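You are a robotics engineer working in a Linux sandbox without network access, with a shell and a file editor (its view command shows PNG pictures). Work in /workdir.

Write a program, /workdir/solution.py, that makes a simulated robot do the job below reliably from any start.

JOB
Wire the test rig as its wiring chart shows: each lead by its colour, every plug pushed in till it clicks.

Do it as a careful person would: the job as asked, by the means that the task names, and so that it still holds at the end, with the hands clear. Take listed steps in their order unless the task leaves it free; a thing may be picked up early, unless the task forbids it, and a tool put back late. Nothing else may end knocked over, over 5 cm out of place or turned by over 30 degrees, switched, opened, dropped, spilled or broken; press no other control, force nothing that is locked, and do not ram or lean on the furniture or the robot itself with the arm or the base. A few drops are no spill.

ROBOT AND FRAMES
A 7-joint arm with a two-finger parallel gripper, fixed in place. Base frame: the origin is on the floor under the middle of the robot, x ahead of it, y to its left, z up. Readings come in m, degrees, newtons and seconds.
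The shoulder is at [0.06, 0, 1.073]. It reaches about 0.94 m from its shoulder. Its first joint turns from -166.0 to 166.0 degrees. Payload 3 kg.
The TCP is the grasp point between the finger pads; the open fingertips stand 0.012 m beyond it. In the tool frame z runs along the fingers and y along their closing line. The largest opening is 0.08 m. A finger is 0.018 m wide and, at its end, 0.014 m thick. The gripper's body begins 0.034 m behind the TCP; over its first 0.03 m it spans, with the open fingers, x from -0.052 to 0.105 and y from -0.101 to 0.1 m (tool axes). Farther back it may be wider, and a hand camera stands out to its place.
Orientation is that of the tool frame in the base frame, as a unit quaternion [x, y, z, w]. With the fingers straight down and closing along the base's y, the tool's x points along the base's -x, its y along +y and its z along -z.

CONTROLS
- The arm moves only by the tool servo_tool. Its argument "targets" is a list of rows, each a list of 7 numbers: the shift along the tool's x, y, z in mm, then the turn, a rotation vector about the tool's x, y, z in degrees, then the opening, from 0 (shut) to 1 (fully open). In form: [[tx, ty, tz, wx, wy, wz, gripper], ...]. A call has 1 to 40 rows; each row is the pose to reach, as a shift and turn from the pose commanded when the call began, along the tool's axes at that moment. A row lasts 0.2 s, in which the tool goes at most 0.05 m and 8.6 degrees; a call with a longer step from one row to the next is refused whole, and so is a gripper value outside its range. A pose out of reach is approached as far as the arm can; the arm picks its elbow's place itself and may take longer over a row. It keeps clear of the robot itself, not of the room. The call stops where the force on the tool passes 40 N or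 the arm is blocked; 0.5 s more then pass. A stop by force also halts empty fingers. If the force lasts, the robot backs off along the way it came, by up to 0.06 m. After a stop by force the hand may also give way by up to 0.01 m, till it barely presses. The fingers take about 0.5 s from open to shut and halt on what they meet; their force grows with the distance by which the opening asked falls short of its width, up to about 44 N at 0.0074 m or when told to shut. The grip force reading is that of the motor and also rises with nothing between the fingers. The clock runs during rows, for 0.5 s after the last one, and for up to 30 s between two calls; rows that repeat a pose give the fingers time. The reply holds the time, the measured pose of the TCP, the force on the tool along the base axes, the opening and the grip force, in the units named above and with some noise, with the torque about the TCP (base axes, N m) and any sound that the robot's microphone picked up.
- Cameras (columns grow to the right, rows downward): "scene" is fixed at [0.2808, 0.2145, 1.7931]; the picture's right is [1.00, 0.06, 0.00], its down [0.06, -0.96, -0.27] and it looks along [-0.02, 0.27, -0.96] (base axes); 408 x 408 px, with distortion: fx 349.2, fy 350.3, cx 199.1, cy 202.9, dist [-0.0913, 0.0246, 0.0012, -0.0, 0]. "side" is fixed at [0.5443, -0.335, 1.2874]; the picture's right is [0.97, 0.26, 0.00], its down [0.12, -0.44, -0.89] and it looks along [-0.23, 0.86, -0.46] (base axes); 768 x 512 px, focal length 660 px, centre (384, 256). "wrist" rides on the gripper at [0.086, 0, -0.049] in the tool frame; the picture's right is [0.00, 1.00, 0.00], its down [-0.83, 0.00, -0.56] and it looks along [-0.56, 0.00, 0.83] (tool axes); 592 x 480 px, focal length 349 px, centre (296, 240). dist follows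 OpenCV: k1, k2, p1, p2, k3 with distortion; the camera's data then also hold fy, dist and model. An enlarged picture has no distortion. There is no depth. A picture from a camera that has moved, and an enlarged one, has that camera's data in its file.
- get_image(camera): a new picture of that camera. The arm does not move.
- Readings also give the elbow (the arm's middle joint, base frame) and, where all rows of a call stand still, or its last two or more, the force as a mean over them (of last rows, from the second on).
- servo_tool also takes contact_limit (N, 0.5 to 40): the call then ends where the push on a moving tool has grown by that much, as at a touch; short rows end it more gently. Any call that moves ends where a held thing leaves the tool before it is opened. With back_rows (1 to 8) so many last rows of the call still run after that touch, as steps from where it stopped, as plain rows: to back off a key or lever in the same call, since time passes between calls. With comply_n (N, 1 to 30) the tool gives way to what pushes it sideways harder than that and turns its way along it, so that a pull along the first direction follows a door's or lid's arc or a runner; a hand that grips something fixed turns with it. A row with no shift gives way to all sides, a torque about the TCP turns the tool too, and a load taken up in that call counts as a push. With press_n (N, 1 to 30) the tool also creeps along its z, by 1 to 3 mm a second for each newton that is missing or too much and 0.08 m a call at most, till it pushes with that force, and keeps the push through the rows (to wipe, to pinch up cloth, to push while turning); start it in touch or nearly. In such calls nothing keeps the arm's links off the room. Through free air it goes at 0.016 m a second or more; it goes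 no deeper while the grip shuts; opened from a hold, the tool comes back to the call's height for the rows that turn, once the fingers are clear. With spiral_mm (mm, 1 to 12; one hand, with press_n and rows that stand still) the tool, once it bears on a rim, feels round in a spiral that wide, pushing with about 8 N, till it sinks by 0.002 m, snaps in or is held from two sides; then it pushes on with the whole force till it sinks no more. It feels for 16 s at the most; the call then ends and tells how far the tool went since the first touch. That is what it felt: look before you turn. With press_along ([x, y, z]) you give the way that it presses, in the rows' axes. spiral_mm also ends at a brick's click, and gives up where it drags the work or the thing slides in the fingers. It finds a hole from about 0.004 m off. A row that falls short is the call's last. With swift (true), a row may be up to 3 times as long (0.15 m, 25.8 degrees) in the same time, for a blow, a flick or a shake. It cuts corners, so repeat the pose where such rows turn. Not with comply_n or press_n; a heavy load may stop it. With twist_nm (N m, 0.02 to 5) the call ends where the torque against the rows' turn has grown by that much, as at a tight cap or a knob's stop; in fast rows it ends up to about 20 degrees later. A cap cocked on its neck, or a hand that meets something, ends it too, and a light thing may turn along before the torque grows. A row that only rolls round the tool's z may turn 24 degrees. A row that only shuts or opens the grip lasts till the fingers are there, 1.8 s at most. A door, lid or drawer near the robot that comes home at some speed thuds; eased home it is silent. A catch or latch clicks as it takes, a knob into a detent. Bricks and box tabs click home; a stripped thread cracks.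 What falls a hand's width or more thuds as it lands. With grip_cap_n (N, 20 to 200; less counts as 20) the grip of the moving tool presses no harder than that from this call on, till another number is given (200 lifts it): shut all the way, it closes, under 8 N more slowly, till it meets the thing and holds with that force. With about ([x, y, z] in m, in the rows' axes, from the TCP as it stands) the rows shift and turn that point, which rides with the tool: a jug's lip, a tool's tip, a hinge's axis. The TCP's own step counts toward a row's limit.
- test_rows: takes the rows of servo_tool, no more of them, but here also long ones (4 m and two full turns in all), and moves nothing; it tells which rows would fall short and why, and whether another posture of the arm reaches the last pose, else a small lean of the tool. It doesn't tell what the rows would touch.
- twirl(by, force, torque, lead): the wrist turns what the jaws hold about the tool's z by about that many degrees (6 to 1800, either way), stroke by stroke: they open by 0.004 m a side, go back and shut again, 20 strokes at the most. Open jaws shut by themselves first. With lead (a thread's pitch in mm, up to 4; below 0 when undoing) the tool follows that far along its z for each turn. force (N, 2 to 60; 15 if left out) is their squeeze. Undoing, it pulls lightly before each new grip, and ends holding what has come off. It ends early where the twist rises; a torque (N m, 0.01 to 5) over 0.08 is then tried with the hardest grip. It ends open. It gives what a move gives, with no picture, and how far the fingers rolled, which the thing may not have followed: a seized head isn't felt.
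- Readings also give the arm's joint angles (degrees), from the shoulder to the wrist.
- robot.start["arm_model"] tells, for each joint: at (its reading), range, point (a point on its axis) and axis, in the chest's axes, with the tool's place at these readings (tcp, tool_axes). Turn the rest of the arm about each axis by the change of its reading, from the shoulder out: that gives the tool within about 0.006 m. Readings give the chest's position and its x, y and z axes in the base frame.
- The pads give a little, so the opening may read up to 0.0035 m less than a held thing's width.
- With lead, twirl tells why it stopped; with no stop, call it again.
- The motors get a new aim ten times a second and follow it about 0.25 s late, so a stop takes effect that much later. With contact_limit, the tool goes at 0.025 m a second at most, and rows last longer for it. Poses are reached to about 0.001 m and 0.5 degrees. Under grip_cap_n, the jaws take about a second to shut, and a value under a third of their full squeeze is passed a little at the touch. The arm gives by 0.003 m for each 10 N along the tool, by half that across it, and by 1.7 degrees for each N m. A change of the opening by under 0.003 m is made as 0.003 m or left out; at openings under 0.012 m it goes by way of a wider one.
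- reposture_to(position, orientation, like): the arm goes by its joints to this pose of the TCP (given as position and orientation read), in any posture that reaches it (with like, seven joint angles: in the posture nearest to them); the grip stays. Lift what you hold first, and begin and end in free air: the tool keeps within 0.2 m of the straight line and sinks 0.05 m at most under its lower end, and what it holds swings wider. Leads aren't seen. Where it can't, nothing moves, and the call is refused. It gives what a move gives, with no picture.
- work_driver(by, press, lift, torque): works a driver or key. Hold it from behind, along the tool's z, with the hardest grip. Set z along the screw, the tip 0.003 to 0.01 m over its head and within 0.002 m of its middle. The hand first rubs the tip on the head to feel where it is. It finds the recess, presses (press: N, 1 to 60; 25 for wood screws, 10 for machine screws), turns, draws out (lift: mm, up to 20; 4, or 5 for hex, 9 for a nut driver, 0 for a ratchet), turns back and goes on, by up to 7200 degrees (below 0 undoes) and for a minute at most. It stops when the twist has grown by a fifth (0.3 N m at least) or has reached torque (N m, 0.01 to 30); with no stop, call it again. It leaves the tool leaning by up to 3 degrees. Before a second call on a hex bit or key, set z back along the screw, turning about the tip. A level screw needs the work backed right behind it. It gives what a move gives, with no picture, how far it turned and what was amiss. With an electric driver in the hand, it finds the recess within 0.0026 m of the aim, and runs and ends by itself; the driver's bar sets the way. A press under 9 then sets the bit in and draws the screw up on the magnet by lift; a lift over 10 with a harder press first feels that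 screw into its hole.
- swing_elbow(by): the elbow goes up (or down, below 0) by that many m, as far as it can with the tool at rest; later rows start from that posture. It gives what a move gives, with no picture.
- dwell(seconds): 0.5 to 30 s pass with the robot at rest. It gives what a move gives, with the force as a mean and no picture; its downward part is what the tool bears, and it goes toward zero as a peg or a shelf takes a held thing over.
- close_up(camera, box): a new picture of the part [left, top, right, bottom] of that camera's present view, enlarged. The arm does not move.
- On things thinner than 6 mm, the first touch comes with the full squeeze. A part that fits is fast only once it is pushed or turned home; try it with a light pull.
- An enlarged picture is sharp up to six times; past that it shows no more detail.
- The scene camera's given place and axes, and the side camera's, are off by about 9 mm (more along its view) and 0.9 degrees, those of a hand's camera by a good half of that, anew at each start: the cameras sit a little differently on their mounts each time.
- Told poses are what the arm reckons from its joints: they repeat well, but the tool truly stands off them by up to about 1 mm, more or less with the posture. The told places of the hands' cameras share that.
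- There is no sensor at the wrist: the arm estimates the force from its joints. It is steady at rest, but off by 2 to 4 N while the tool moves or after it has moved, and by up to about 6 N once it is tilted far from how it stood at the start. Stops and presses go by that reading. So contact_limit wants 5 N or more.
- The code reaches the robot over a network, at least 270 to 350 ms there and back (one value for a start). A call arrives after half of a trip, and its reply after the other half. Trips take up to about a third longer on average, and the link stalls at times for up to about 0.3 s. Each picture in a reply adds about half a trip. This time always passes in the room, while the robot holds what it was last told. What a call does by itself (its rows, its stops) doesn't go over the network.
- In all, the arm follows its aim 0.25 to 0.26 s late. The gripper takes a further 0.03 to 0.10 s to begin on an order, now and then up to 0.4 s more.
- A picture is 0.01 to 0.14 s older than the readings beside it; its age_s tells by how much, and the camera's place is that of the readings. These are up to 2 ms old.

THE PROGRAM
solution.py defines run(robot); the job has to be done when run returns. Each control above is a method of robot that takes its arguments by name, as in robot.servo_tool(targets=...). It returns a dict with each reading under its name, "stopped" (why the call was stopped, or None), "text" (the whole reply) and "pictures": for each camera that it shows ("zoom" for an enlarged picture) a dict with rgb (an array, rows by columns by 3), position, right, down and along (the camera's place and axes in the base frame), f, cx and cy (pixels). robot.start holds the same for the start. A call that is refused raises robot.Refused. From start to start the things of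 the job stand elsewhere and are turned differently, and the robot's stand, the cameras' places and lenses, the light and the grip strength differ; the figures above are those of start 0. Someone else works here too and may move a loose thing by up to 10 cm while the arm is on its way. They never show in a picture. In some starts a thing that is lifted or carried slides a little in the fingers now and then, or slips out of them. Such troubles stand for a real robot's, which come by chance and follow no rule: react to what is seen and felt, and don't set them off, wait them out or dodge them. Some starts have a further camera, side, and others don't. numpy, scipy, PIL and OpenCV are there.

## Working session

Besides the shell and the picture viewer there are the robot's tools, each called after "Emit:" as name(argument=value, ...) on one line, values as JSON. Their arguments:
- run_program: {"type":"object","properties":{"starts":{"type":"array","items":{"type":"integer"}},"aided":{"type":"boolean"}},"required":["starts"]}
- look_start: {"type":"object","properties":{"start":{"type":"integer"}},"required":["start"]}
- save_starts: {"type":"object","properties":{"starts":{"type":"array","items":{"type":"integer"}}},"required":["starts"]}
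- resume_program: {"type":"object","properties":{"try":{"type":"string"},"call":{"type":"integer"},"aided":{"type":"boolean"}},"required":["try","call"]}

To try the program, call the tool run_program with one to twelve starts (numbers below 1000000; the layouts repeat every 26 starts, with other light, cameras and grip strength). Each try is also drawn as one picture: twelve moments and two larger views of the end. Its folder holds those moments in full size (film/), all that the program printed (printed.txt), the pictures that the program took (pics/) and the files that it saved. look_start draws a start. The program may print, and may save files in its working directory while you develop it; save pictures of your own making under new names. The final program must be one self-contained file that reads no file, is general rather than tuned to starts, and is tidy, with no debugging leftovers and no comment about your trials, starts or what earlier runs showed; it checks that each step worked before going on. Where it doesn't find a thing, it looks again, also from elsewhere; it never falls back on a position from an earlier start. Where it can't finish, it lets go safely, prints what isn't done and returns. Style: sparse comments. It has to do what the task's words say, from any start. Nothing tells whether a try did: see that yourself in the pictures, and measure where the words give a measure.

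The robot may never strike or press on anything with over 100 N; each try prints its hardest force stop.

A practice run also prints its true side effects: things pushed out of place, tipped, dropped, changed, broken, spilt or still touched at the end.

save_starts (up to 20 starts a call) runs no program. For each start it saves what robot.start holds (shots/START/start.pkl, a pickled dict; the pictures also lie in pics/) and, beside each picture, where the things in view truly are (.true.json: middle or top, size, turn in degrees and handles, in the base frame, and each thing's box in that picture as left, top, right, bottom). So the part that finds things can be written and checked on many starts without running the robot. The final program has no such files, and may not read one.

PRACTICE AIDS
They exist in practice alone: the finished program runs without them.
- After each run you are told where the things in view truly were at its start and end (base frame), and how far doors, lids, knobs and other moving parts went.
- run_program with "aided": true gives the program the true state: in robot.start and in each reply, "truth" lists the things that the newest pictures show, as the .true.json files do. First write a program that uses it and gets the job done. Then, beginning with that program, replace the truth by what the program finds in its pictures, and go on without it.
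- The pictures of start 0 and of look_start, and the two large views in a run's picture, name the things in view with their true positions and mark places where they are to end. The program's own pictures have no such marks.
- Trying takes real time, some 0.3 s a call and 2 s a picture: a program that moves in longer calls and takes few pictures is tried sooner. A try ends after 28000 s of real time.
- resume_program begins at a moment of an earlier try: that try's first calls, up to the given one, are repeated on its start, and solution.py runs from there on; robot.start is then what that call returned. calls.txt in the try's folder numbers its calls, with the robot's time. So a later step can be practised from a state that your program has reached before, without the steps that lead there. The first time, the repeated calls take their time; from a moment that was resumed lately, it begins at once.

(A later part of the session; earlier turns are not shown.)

View /workdir/v/a.png

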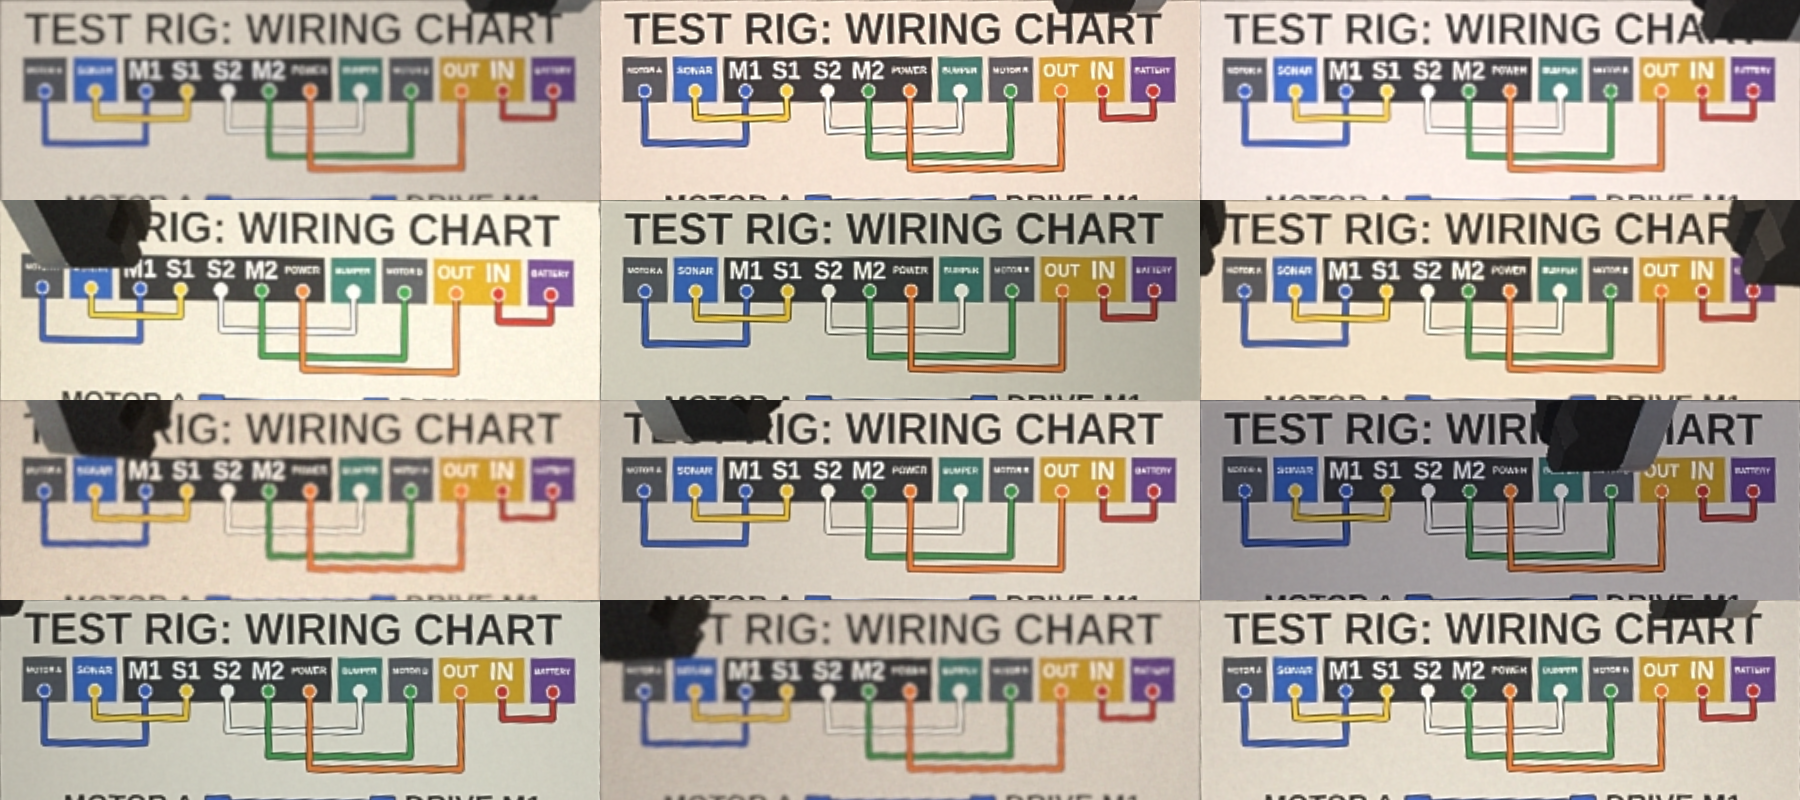

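```bash
cd /workdir && ls && ls src runs && cat src/10_head.py src/20_rig.py
```

```text
ba0.py
ba1.py
ba2.py
base.py
dev_tail.py
mont.py
pics
runs
shots
solution.py
src
start0
t_plug.py
t_rig.py
t_rig2.py
v
y0.pkl
y1.pkl
runs:
003_start0
004_start0
005_start0
006_start1
006_start11
006_start13
006_start15
006_start16
006_start19
006_start21
006_start22
006_start24
006_start36
006_start4
006_start5

src:
10_head.py
20_rig.py
25_chart.py
30_plugs.py
50_arm.py
"""Wires the test rig as its chart shows.

Once the rig is found, all places are in its frame: x along the row of sockets,
y into the sockets, z up, with the origin on the table under the first socket.
"""
import itertools
from dataclasses import dataclass

import cv2
import numpy as np
from scipy import ndimage
from scipy.optimize import least_squares
from scipy.spatial.transform import Rotation

MM = 0.001
EX, EY, EZ = np.eye(3)

# The rig as it is built: sockets, outline, and the coloured parts on its top.
SOCKETS = np.array([[x, 0, 42] for x in (0, 64, 128, 180, 232, 284, 336, 400, 464, 528, 580, 644)]) * MM
RIG_MIDDLE = 0.322
RIG_MARKS = [("yellow", (0, 31, 83), 24), ("blue", (64, 22, 66), 52), ("teal", (400, 20, 64), 44),
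             ("yellow", (464, 31, 83), 24), ("yellow", (554, 22, 66), 84), ("purple", (644, 22, 66), 58)]
MARK_HUES = {"yellow": (46, 13, 0.55), "blue": (220, 14, 0.55), "teal": (170, 24, 0.3), "purple": (272, 26, 0.33)}

# Leads by colour: hue in degrees and length of the pin.
HUES = {"red": 1, "orange": 22, "yellow": 46, "green": 130, "blue": 222, "white": None}
PIN = {"red": 0.0095, "orange": 0.0095, "green": 0.0095, "blue": 0.0095, "yellow": 0.014, "white": 0.014}
BODY_HALF, BODY_RADIUS = 0.014, 0.0065

CAMERA_AT = np.array([0.086, 0, -0.049])
CAMERA_ALONG = np.array([-0.56, 0, 0.8285])


class Unfinished(Exception):
    """The job can't be carried on."""


def unit(v):
    return np.asarray(v, float) / np.linalg.norm(v)


def turn(axis, degrees):
    return Rotation.from_euler(axis, degrees, degrees=True).as_matrix()


def hand(yaw=0.0, tilt=0.0):
    """Tool axes: fingers down, the camera looking along yaw, the hand leaning back by tilt."""
    return turn("z", yaw) @ turn("x", tilt) @ np.array([-EY, -EX, -EZ]).T


def heading(axis):
    return float(np.degrees(np.arctan2(-axis[0], axis[1])))


def hsv(rgb):
    return np.moveaxis(cv2.cvtColor(np.asarray(rgb, np.float32) / 255, cv2.COLOR_RGB2HSV), -1, 0)


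def hue_gap(a, b):
    return np.abs((a - b + 180) % 360 - 180)


@dataclass
class Frame:
    origin: np.ndarray
    yaw: float

    @property
    def axes(self):
        return turn("z", self.yaw)

    def outward(self, points):
        return self.origin + points @ self.axes.T

    def then(self, step):
        return Frame(self.outward(np.asarray(step[:3])), self.yaw + step[3])


class View:
    """A picture with its camera, placed in a frame; mount is the camera's shift and turn on its mount."""

    def __init__(self, picture, frame, mount=np.zeros(6)):
        self.picture = picture
        self.rgb = np.ascontiguousarray(picture["rgb"], np.uint8)
        axes = frame.axes.T @ np.array([picture["right"], picture["down"], picture["along"]], float).T
        self.eye = (np.asarray(picture["position"]) - frame.origin) @ frame.axes + axes @ mount[:3]
        self.axes = axes @ Rotation.from_rotvec(mount[3:]).as_matrix()
        self.f = np.array([picture["f"], picture.get("fy", picture["f"])], float)
        self.centre = np.array([picture["cx"], picture["cy"]], float) - 0.5
        self.dist = np.asarray(picture.get("dist", np.zeros(5)), float)

    def project(self, points):
        c = (np.asarray(points) - self.eye) @ self.axes
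        xy = c[..., :2] / np.maximum(c[..., 2:], 1e-3)
        if self.dist.any():
            r2 = np.minimum((xy ** 2).sum(-1, keepdims=True), 1.5)
            xy = xy * (1 + self.dist[0] * r2 + self.dist[1] * r2 ** 2)
        return xy * self.f + self.centre

    def rays(self, pixels):
        lens = np.array([[self.f[0], 0, self.centre[0]], [0, self.f[1], self.centre[1]], [0, 0, 1]])
        xy = cv2.undistortPoints(np.asarray(pixels, float).reshape(-1, 1, 2), lens, self.dist)[:, 0]
        return np.c_[xy, np.ones(len(xy))] @ self.axes.T

    def sample(self, points, image=None):
        """The picture (or an image of its size) at a grid of places."""
        uv = self.project(points).astype(np.float32)
        return cv2.remap(self.rgb if image is None else image, uv[..., 0], uv[..., 1], cv2.INTER_LINEAR)

    def shows(self, points, margin=0):
        uv = self.project(points)
        return ((uv >= margin) & (uv <= np.array(self.rgb.shape[1::-1]) - 1 - margin)).all(-1)


def grid(origin, across, down, columns, rows):
    return origin + np.asarray(columns)[None, :, None] * across + np.asarray(rows)[:, None, None] * down


# ---------------------------------------------------------------- rig and chart

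def colour_blobs(view):
    h, s, v = hsv(cv2.GaussianBlur(view.rgb, (0, 0), 0.8))
    blobs = {}
    for name, (hue, spread, saturation) in MARK_HUES.items():
        mask = ((hue_gap(h, hue) < spread) & (s > saturation) & (v > 0.12)).astype(np.uint8)
        if name != "yellow":
            mask = cv2.morphologyEx(cv2.medianBlur(mask, 3), cv2.MORPH_CLOSE, np.ones((11, 11), np.uint8))
        count, _, stats, centres = cv2.connectedComponentsWithStats(cv2.medianBlur(mask, 5))
        order = sorted(range(1, count), key=lambda i: -stats[i, 4])[:8]
        blobs[name] = [(centres[i], np.sqrt(stats[i, 4])) for i in order if stats[i, 4] >= 20]
    return blobs


def find_rig(view):
    """The rig's (x, y, z, yaw) in the view's frame, from the row of its coloured parts; None if unseen."""
    blobs = colour_blobs(view)
    marks = np.array([m[1] for m in RIG_MARKS]) * MM

    def matches(pose):
        places = Frame(pose[:3], pose[3]).outward(marks)
        found = []
        for k, ((name, _, size), place, uv) in enumerate(zip(RIG_MARKS, places, view.project(places))):
            scale = max((place - view.eye) @ view.axes[:, 2], 0.05) / view.f[0]
            near = [(np.linalg.norm(c - uv) * scale, k, tuple(c)) for c, side in blobs[name]
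                    if 0.5 < side * scale / (size * MM) < 1.7]
            if near and min(near)[0] < 0.025:
                found.append(min(near))
        return found

    best, best_score = None, 0
    for i, j in itertools.combinations(range(len(marks)), 2):
        length = marks[j, 0] - marks[i, 0]
        for (a, _), (b, _) in itertools.product(blobs[RIG_MARKS[i][0]], blobs[RIG_MARKS[j][0]]):
            rays = view.rays([a, b])
            if length < 0.3 or rays[:, 2].max() > -0.1 or np.allclose(a, b):
                continue
            rays /= -rays[:, 2:]
            span = rays[1] - rays[0]
            yaw = np.degrees(np.arctan2(span[1], span[0]))
            first = view.eye + rays[0] * length / np.linalg.norm(span)
            pose = np.r_[first - turn("z", yaw) @ marks[i], yaw]
            found = matches(pose)
            score = sum(1 - 20 * miss for miss, _, _ in found)
            if len(found) >= 4 and score > best_score:
                best, best_score = (pose, found), score
    if best is None:
        return None
    pose, found = best
    seen, pixels = marks[[f[1] for f in found]], np.array([f[2] for f in found])
    return least_squares(lambda q: (view.project(Frame(q[:3], q[3]).outward(seen)) - pixels).ravel(),
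                         pose, loss="soft_l1", x_scale=[0.01, 0.01, 0.01, 1]).x


RING_STEP = 0.00025


def ring_scores(view, socket, reach):
    """How well a socket's metal ring fits at each shift over the rig's face."""
    t = np.arange(-44, 45) * RING_STEP
    radius = np.hypot(*np.meshgrid(t, t))
    ring = np.exp(-0.5 * ((radius - 0.0078) / 0.001) ** 2).astype(np.float32)
    mask = ((radius > 0.005) & (radius < 0.0108)).astype(np.float32)
    g = np.arange(-44 - round(reach / RING_STEP), 45 + round(reach / RING_STEP)) * RING_STEP
    face = view.sample(grid(socket, EX, EZ, g, g)).min(2).astype(np.float32)
    scores = cv2.matchTemplate(face, ring, cv2.TM_CCOEFF_NORMED, mask=mask)
    return np.where(np.abs(scores) <= 1, scores, 0)


def ring_peak(scores):
    inner = scores[1:-1, 1:-1]
    i, j = np.array(np.unravel_index(inner.argmax(), inner.shape)) + 1

    def between(a, b, c):
        return np.clip(0.5 * (a - c) / min(a - 2 * b + c, -1e-9), -1, 1)

    middle = len(scores) // 2
    shift = [j - middle + between(*scores[i, j - 1:j + 2]), 0, i - middle + between(*scores[i - 1:i + 2, j])]
    return np.array(shift) * RING_STEP, scores[i, j]


def find_rings(view, reach):
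    """(socket number, pixel) of each ring that shows clearly within reach of where it should be."""
    clear = [k for k, s in enumerate(SOCKETS) if view.shows(s, 25)
             and np.sum((s - view.eye) ** 2) / -view.eye[1] / view.f[0] < 0.0016]
    if not clear:
        return []
    shift, _ = ring_peak(sum(np.maximum(ring_scores(view, SOCKETS[k], reach), 0) ** 2 for k in clear))
    rings = []
    for k in clear:
        fine, score = ring_peak(ring_scores(view, SOCKETS[k] + shift, 0.004))
        if score > 0.55:
            rings.append((k, view.project(SOCKETS[k] + shift + fine)))
    return rings


def adjust(sightings, frame, table=None):
    """Fits the rig's frame and the hand camera's mount to ring sightings, and to the table's height if given."""
    def misses(q):
        moved, mount = frame.then(np.r_[q[:3] * MM, q[3]]), np.r_[q[4:7] * MM, np.radians(q[7:])]
        out = [(View(picture, moved, mount).project(SOCKETS[[k for k, _ in rings]]) - [uv for _, uv in rings]).ravel()
               for picture, rings in sightings if rings]
        out += [q[4:7] / 8, q[7:] / 0.8, [0 if table is None else (moved.origin[2] - table) / MM * 30]]
        return np.concatenate(out)

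    fit = least_squares(misses, np.zeros(10))
    fit = least_squares(misses, fit.x, loss="soft_l1")
    q = fit.x
    return (frame.then(np.r_[q[:3] * MM, q[3]]), np.r_[q[4:7] * MM, np.radians(q[7:])],
            float(np.sqrt(np.mean(fit.fun[:-7] ** 2))))
```

```bash
cd /workdir && cat src/25_chart.py src/30_plugs.py src/50_arm.py dev_tail.py mont.py t_plug.py
```

```text
def chart_corners(view):
    """Pixels of the sheet's corners, clockwise from its upper left; None if there is no whole sheet."""
    light = cv2.GaussianBlur(view.rgb.min(2), (0, 0), 1)
    mask = (light > (np.percentile(light, 95) + np.median(light)) / 2).astype(np.uint8)
    outlines, _ = cv2.findContours(mask, cv2.RETR_EXTERNAL, cv2.CHAIN_APPROX_SIMPLE)
    if not outlines:
        return None
    outline = max(outlines, key=cv2.contourArea)
    corners = cv2.convexHull(outline)[:, 0].astype(float)

    def cross(a, b):
        return a[:, 0] * b[:, 1] - a[:, 1] * b[:, 0]

    while len(corners) > 4:  # drop the side that adds the least area when its neighbours are drawn on
        sides = np.roll(corners, -1, 0) - corners
        before, after = np.roll(sides, 1, 0), np.roll(sides, -1, 0)
        beyond = cross(sides, after) / (cross(before, after) + 1e-9)
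        k = np.where(beyond >= 0, np.abs(beyond * cross(before, sides)), np.inf).argmin()
        corners[k] += beyond[k] * before[k]
        corners = np.delete(corners, (k + 1) % len(corners), 0)
    area = cv2.contourArea(corners.astype(np.float32))
    if len(corners) < 4 or area < 0.05 * light.size or cv2.contourArea(outline) < 0.8 * area:
        return None
    rays = view.rays(corners)
    rays /= rays[:, 1:2]
    low, high = np.split(np.argsort(rays[:, 2]), 2)
    return corners[[*high[np.argsort(rays[high, 0])], *low[np.argsort(-rays[low, 0])]]]


def flat_chart(view, corners):
    flat = np.float32([[0, 0], [600, 0], [600, 450], [0, 450]])
    return cv2.warpPerspective(view.rgb, cv2.getPerspectiveTransform(np.float32(corners), flat), (600, 450))


# ---------------------------------------------------------------- plugs on the table

@dataclass
class Plug:
    colour: str
    place: np.ndarray  # middle of the body
    yaw: float
    pitch: float = 0.0
    score: float = 0.0

    @property
    def axes(self):
        """x to the side, y toward the pin, z up."""
        return turn("z", self.yaw) @ turn("x", self.pitch)

    def outward(self, points):
        return self.place + np.asarray(points) @ self.axes.T


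def turned_shape(sections, sides):
    """Corners of a solid about y from (y, half width) sections in mm, with flats up and sideways."""
    a = (np.arange(sides) + 0.5) * 2 * np.pi / sides
    return np.array([np.c_[r * np.cos(a), np.full(sides, y * np.cos(np.pi / sides)), r * np.sin(a)]
                     for y, r in sections]) * MM / np.cos(np.pi / sides)


BODY = turned_shape([(14, 5.8), (13, 6.6), (-11.2, 6.6), (-14, 4.7)], 16).reshape(-1, 3)
BOOT = turned_shape([(-14, 3.8), (-24, 2.6)], 16).reshape(-1, 3)
PIN_SHAPE = turned_shape([(14, 2.5), (28, 2.5)], 8).reshape(-1, 3)


def ramp(x, low, high):
    return np.clip((x - low) / (high - low), 0, 1)


def paint(view, solids, grow=0):
    """Mask of the picture covered by convex solids."""
    mask = np.zeros(view.rgb.shape[:2], np.uint8)
    for points in solids:
        if ((points - view.eye) @ view.axes[:, 2]).min() > 0.01:
            cv2.fillConvexPoly(mask, cv2.convexHull(view.project(points).round().astype(np.int32)), 1)
    return cv2.dilate(mask, cv2.getStructuringElement(cv2.MORPH_ELLIPSE, (2 * grow + 1,) * 2)) > 0


def table_places(view):
    rows, columns = np.indices(view.rgb.shape[:2])
    rays = np.dstack([(np.dstack([columns, rows]) - view.centre) / view.f, np.ones(rows.shape)]) @ view.axes.T
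    return view.eye + rays * (view.eye[2] / np.maximum(-rays[..., 2:], 0.05))


def colour_maps(view, seated=()):
    """For each lead, how surely each pixel over the table in front of the rig belongs to it."""
    smooth = cv2.GaussianBlur(view.rgb, (0, 0), 0.7)
    h, s, v = hsv(smooth)
    x, y, _ = np.moveaxis(table_places(view), -1, 0)
    on_table = (np.abs(x - RIG_MIDDLE) < 0.6) & (y > -0.34) & (y < -0.003)
    on_table &= ~paint(view, [np.r_[BODY, BOOT] + SOCKETS[k] - BODY_HALF * EY for k in seated], 2)
    maps = {}
    for colour, spread, low, high in (("red", 10, 0.28, 0.5), ("orange", 11, 0.28, 0.52), ("yellow", 13, 0.26, 0.5),
                                      ("green", 36, 0.22, 0.4), ("blue", 20, 0.38, 0.54)):
        gap = hue_gap(h, HUES[colour])
        if colour == "red":
            gap = np.where(h > 180, gap / 3, gap)
        maps[colour] = ramp(gap, spread + 2, spread - 2) * ramp(s, low, high) * ramp(v, 0.06, 0.12)
    window = min(int(0.025 * view.f[0] / view.eye[2]), 100) * 2 + 1
    red = np.ascontiguousarray(smooth[..., 0])
    maps["white"] = ramp((red + 8.0) / (cv2.medianBlur(red, window) + 8.0), 1.14, 1.38) * ramp(s, 0.34, 0.26)
    vivid = cv2.dilate(np.maximum(maps["yellow"], maps["orange"]), np.ones((3, 3), np.uint8))
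    maps["white"] *= 1 - vivid
    return {colour: (m * on_table).astype(np.float32) for colour, m in maps.items()}


def pick(image, pixels, order=1):
    return ndimage.map_coordinates(image, [pixels[..., 1], pixels[..., 0]], order=order, mode="nearest")


def plug_scores(view, own, others, places, yaws):
    """How well a plug's outline fits the lead's pixels at each place and yaw."""
    axis = np.c_[-np.sin(np.radians(yaws)), np.cos(np.radians(yaws)), np.zeros(len(yaws))][None]
    sight = places - view.eye
    sight = (sight / np.linalg.norm(sight, axis=1, keepdims=True))[:, None]
    side = np.cross(axis, sight)
    sine = np.linalg.norm(side, axis=-1, keepdims=True)
    side, bulge = side / sine, 5.5 * MM * np.sqrt(np.maximum(1 - sine ** 2, 0)) / sine
    lenient = np.maximum(own, 0.6 * others)

    def mean(image, along, across, front=0.0):
        a, c = (g.ravel()[:, None, None, None] * MM for g in np.meshgrid(along, across))
        return pick(image, view.project(places[:, None] + (a + front) * axis + c * side), 0).mean(0)

    body = mean(lenient, np.arange(-11, 13, 3.3), [-4.6, -2, 2, 4.6])
    tail = mean(lenient, [-16, -19, -22, -25, -28, -31], [-0.5, 0.5])
    flanks = mean(own, np.arange(-12, 13, 4), [-9, 9])
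    neck = mean(own, [-20, -23, -26], [-6.2, 6.2])
    ahead = mean(own, [17, 20], [-4.5, -3.5, 0, 3.5, 4.5], bulge)
    return body + 0.45 * (tail - 1) - 0.5 * flanks - 0.4 * neck - 0.4 * ahead


def find_plugs(view, maps, colours):
    """The plugs that lie in view, at most two of a colour."""
    plugs, yaws = [], np.arange(-180, 180, 6.0)
    per_mm = MM * view.f[0] / view.eye[2]
    for colour in colours:
        own = maps[colour]
        others = np.max([m for c, m in maps.items() if c != colour], 0)
        stride = max(int(1.3 * per_mm), 1)
        thick = cv2.GaussianBlur(own, (0, 0), 3.2 * per_mm)[::stride, ::stride]
        rows, columns = np.nonzero(thick > max(0.5, np.sort(thick, None)[-1500]))
        if not len(rows):
            continue
        rays = view.rays(np.c_[columns, rows] * stride)
        places = view.eye + rays * (BODY_RADIUS - view.eye[2]) / rays[:, 2:]
        scores = plug_scores(view, own, others, places, yaws)
        for _ in range(2):
            i, j = np.unravel_index(scores.argmax(), scores.shape)
            plug = Plug(colour, places[i], yaws[j], score=float(scores[i, j]))
            if plug.score < 0.5:
                break
            if view.shows(plug.outward(np.r_[BODY, BOOT]), 2).all():
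                plugs.append(plug)
            scores[(np.abs((places - plug.place) @ plug.axes) < [0.011, 0.028, 1]).all(1)] = 0
    return plugs


def outline_points(view, plug):
    """Points of the plug's own frame along its outline in the picture, with their outward normals there."""
    points, normals = [], []
    for solid, other in ((BODY, BOOT), (BOOT, BODY)):
        uv = view.project(plug.outward(solid)).astype(np.float32)
        cover = cv2.convexHull(view.project(plug.outward(other)).astype(np.float32))
        hull = cv2.convexHull(uv, returnPoints=False)[:, 0]
        for i, j in zip(hull, np.roll(hull, -1)):
            run = uv[j] - uv[i]
            if solid is BOOT and abs(solid[i, 1] - solid[j, 1]) < MM:
                continue
            count = int(np.linalg.norm(solid[j] - solid[i]) / 0.003) + 1
            for t in (np.arange(count) + 0.5) / count:
                if cv2.pointPolygonTest(cover, tuple(map(float, uv[i] + t * run)), True) < -1.5:
                    points.append(solid[i] + t * (solid[j] - solid[i]))
                    normals.append(unit([run[1], -run[0]]))
    return np.array(points), np.array(normals)


def refine_plug(plug, sights):
    """Fits the plug's place, yaw and pitch to its outline in (view, map) sights. Score: the share that fits."""
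    def posed(q):
        return Plug(plug.colour, q[:3] * MM, q[3], q[4])

    q, share = np.r_[plug.place / MM, plug.yaw, plug.pitch], 0.0
    for reach in (6, 4, 2.5, 2):
        edges, total = [], 0
        for view, own in sights:
            points, normals = outline_points(view, posed(q))
            per_mm = MM * view.f[0] / ((q[:3] * MM - view.eye) @ view.axes[:, 2])
            steps = np.linspace(-reach, reach, 41) * per_mm
            lines = view.project(posed(q).outward(points))[:, None] + steps[:, None] * normals[:, None]
            across = max(0.6 * per_mm, 1.2) * normals[:, None]
            fall = pick(own, lines - 1.5 * across) - pick(own, lines + 1.5 * across)
            change = np.linalg.norm([pick(c, lines - across) - pick(c, lines + across)
                                     for c in np.moveaxis(view.rgb.astype(np.float32), -1, 0)], axis=0)
            best = (ramp(fall, 0.1, 0.5) * change * (1 - 0.3 * np.linspace(-1, 1, 41) ** 2)).argmax(1)
            index = np.arange(len(best))
            sure = fall[index, best] > 0.3
            edges.append((view, points[sure], normals[sure] / per_mm, lines[index, best][sure]))
            total += len(points)

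        def misses(x):
            out = [((view.project(posed(x).outward(p)) - uv) * n).sum(1) for view, p, n, uv in edges]
            return np.concatenate(out + [[(x[2] - BODY_RADIUS / MM) * (0.3 if len(sights) > 1 else 3), x[4] * 0.1]])

        fit = least_squares(misses, q, loss="soft_l1", f_scale=0.3, max_nfev=15)
        q, share = fit.x, np.sum(np.abs(fit.fun[:-2]) < 0.7) / total
    return Plug(plug.colour, q[:3] * MM, (q[3] + 180) % 360 - 180, q[4], float(share))


# ---------------------------------------------------------------- arm

class Arm:
    """Moves and pictures in the current frame. Keeps track of the pose last commanded."""

    def __init__(self, robot):
        self.robot = robot
        self.frame = Frame(np.zeros(3), 0.0)
        self.mount = np.zeros(6)
        self.reply = robot.start
        self.aim = self.measured()
        self.opening = float(robot.start["grip_width"])

    def measured(self):
        return np.array(self.reply["position"], float), Rotation.from_quat(self.reply["orientation"])

    @property
    def place(self):
        return (self.measured()[0] - self.frame.origin) @ self.frame.axes

    @property
    def axes(self):
        return self.frame.axes.T @ self.measured()[1].as_matrix()

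    @property
    def force(self):
        return np.array(self.reply.get("mean force", self.reply["ft_force"]), float) @ self.frame.axes

    @property
    def width(self):
        return float(self.reply["grip_width"])

    def note(self, reply, aim=None):
        self.reply = reply
        place, rotation = self.measured()
        if aim is not None and not reply["stopped"]:
            off, twist = place - aim[0], (aim[1].inv() * rotation).as_rotvec()
            if np.linalg.norm(off) < 0.004 and np.linalg.norm(twist) < 0.03:
                place, rotation = aim[0] + 0.3 * off, aim[1] * Rotation.from_rotvec(0.3 * twist)
        self.aim = place, rotation

    def move(self, *poses, opening=None, step=0.035, hold=0, **options):
        """Goes through (place, axes) poses in straight lines; tells whether it came to the last."""
        if opening is not None:
            self.opening = opening
        path = [self.aim]
        for place, axes in poses:
            (a, ra), b = path[-1], self.frame.outward(np.asarray(place, float))
            twist = (ra.inv() * Rotation.from_matrix(self.frame.axes @ axes)).as_rotvec()
            count = int(max(np.linalg.norm(b - a) / step, np.degrees(np.linalg.norm(twist)) / 7.5)) + 1
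            path += [(a + (b - a) * t, ra * Rotation.from_rotvec(twist * t)) for t in np.arange(1, count + 1) / count]
        path = path[1:] + path[-1:] * hold
        goal = path[-1]
        while path:
            part, path = path[:40], path[40:]
            start, back = self.aim[0], self.aim[1].inv()
            rows = [np.r_[back.apply(p - start) / MM, (back * r).as_rotvec(degrees=True),
                          min(self.opening / 0.08, 1)].tolist() for p, r in part]
            self.note(self.robot.servo_tool(targets=rows, **options), part[-1])
            if self.reply["stopped"] or not self.is_at(part[-1]):
                break
        return self.is_at(goal)

    def is_at(self, pose):
        place, rotation = self.measured()
        return np.linalg.norm(place - pose[0]) < 0.004 and (rotation.inv() * pose[1]).magnitude() < 0.03

    def travel(self, place, axes, **options):
        """A move through free air, in another posture of the arm if need be."""
        if self.move((place, axes), **options):
            return True
        goal = self.frame.outward(np.asarray(place, float)), Rotation.from_matrix(self.frame.axes @ axes)
        try:
            self.note(self.robot.reposture_to(position=goal[0].tolist(), orientation=goal[1].as_quat().tolist()))
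        except self.robot.Refused:
            return False
        return self.is_at(goal)

    def grip(self, opening):
        self.move(opening=opening, hold=2)

    def look(self, camera="wrist", box=None):
        reply = self.robot.get_image(camera=camera) if box is None else self.robot.close_up(camera=camera, box=box)
        picture = reply["pictures"][camera if box is None else "zoom"]
        return View(picture, self.frame, self.mount if camera == "wrist" else np.zeros(6))

    def look_at(self, target, distance, yaw=0.0, tilt=0.0, **options):
        axes = hand(yaw, tilt)
        self.travel(np.asarray(target) - axes @ (CAMERA_ALONG * distance + CAMERA_AT), axes, **options)
        return self.look()




_run = run
class _Rec:
    def __init__(s, robot):
        s.r = robot; s.start = robot.start; s.Refused = robot.Refused; s.log = [('start', {}, robot.start)]
    def __getattr__(s, name):
        def call(**kw):
            try:
                r = getattr(s.r, name)(**kw)
            except s.Refused as e:
                print('REFUSED', name, e); s.log.append((name, kw, str(e))); raise
            s.log.append((name, kw, r)); return r
        return call
def run(robot):
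    import pickle
    global _rec
    _rec = _Rec(robot)
    try:
        _run(_rec)
    finally:
        pickle.dump(_rec.log, open('log.pkl', 'wb'))
import pickle,sys,numpy as np,cv2
def load(i): return pickle.load(open(f'shots/{i}/start.pkl','rb'))
def mont(ims,cols,name):
    h=max(i.shape[0] for i in ims);w=max(i.shape[1] for i in ims)
    rows=(len(ims)+cols-1)//cols
    M=np.zeros((rows*h,cols*w,3),np.uint8)
    for k,i in enumerate(ims): M[k//cols*h:k//cols*h+i.shape[0],k%cols*w:k%cols*w+i.shape[1]]=i
    cv2.imwrite(name,M[...,::-1])
if __name__=='__main__':
    for a in range(0,20,4):
        mont([load(i)['pictures']['side']['rgb'] for i in range(a,a+4)],2,f'v/side{a}.png')
    mont([load(i)['pictures']['scene']['rgb'] for i in range(0,12)],4,f'v/scene0.png')
def pics(run):
    L=pickle.load(open(f'{run}/log.pkl','rb'))
    return [list(r['pictures'].values())[0] for n,k,r in L if n in('get_image','close_up')]
import glob,re,time
exec(''.join(open(f).read() for f in sorted(glob.glob('src/[123]*.py'))))
from mont import *
from numpy import array
charts=[];ims=[]
for run in sorted(glob.glob('runs/006_*')):
    line=[l for l in open(run+'/printed.txt') if l.startswith('Frame')][-1]
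    F=eval(line[:line.index(')) [')+2]);m=np.array(line[line.index(')) [')+4:].split(']')[0].split(),float)
    L=pickle.load(open(run+'/log.pkl','rb'));T={tuple(t['centre']):t for n,k,r in L if isinstance(r,dict) for t in r.get('truth',[]) if 'plug' in t['name']}
    V=[View(p,F,m) for p in pics(run)]
    c=chart_corners(V[1]);charts.append(flat_chart(V[1],c)[:200])
    out=[]
    for k,v in enumerate(V[8:]):
        t0=time.time();M=colour_maps(v);P=find_plugs(v,M,HUES);t1=time.time()
        im=v.rgb.copy();o=[]
        for p in P:
            r=refine_plug(p,[(v,M[p.colour])])
            pts,_=outline_points(v,r)
            for u in v.project(r.outward(pts)): cv2.circle(im,tuple(u.round().astype(int)),0,(255,0,255))
            cs=[(np.array(c)-F.origin)@F.axes for c,t in T.items() if t['name'].startswith(p.colour)]
            e=min([((r.place-c)@r.axes)[:2]/MM+[0,(PIN[p.colour]-.01)*500] for c in cs],key=np.linalg.norm) if cs else np.zeros(2)
            out.append((k,p.colour,p.score,r.score,*e))
        if k<2: ims.append(im[::-1,::-1])
    a=np.array([o[2:] for o in out if o[0]>=2])
    print(run,len([o for o in out if o[0]<2]),'min',a[:,:2].min(0).round(2),'err',a[:,2:].mean(0).round(1),a[:,2:].std(0).round(1),round(t1-t0,2),[(o[0],o[1],*np.round(o[2:],2).tolist()) for o in out if o[2]<.75 or np.hypot(*o[4:])>3.5])
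mont(charts,3,'v/a.png');mont(ims[6:14]+ims[18:22],3,'v/b.png')
```

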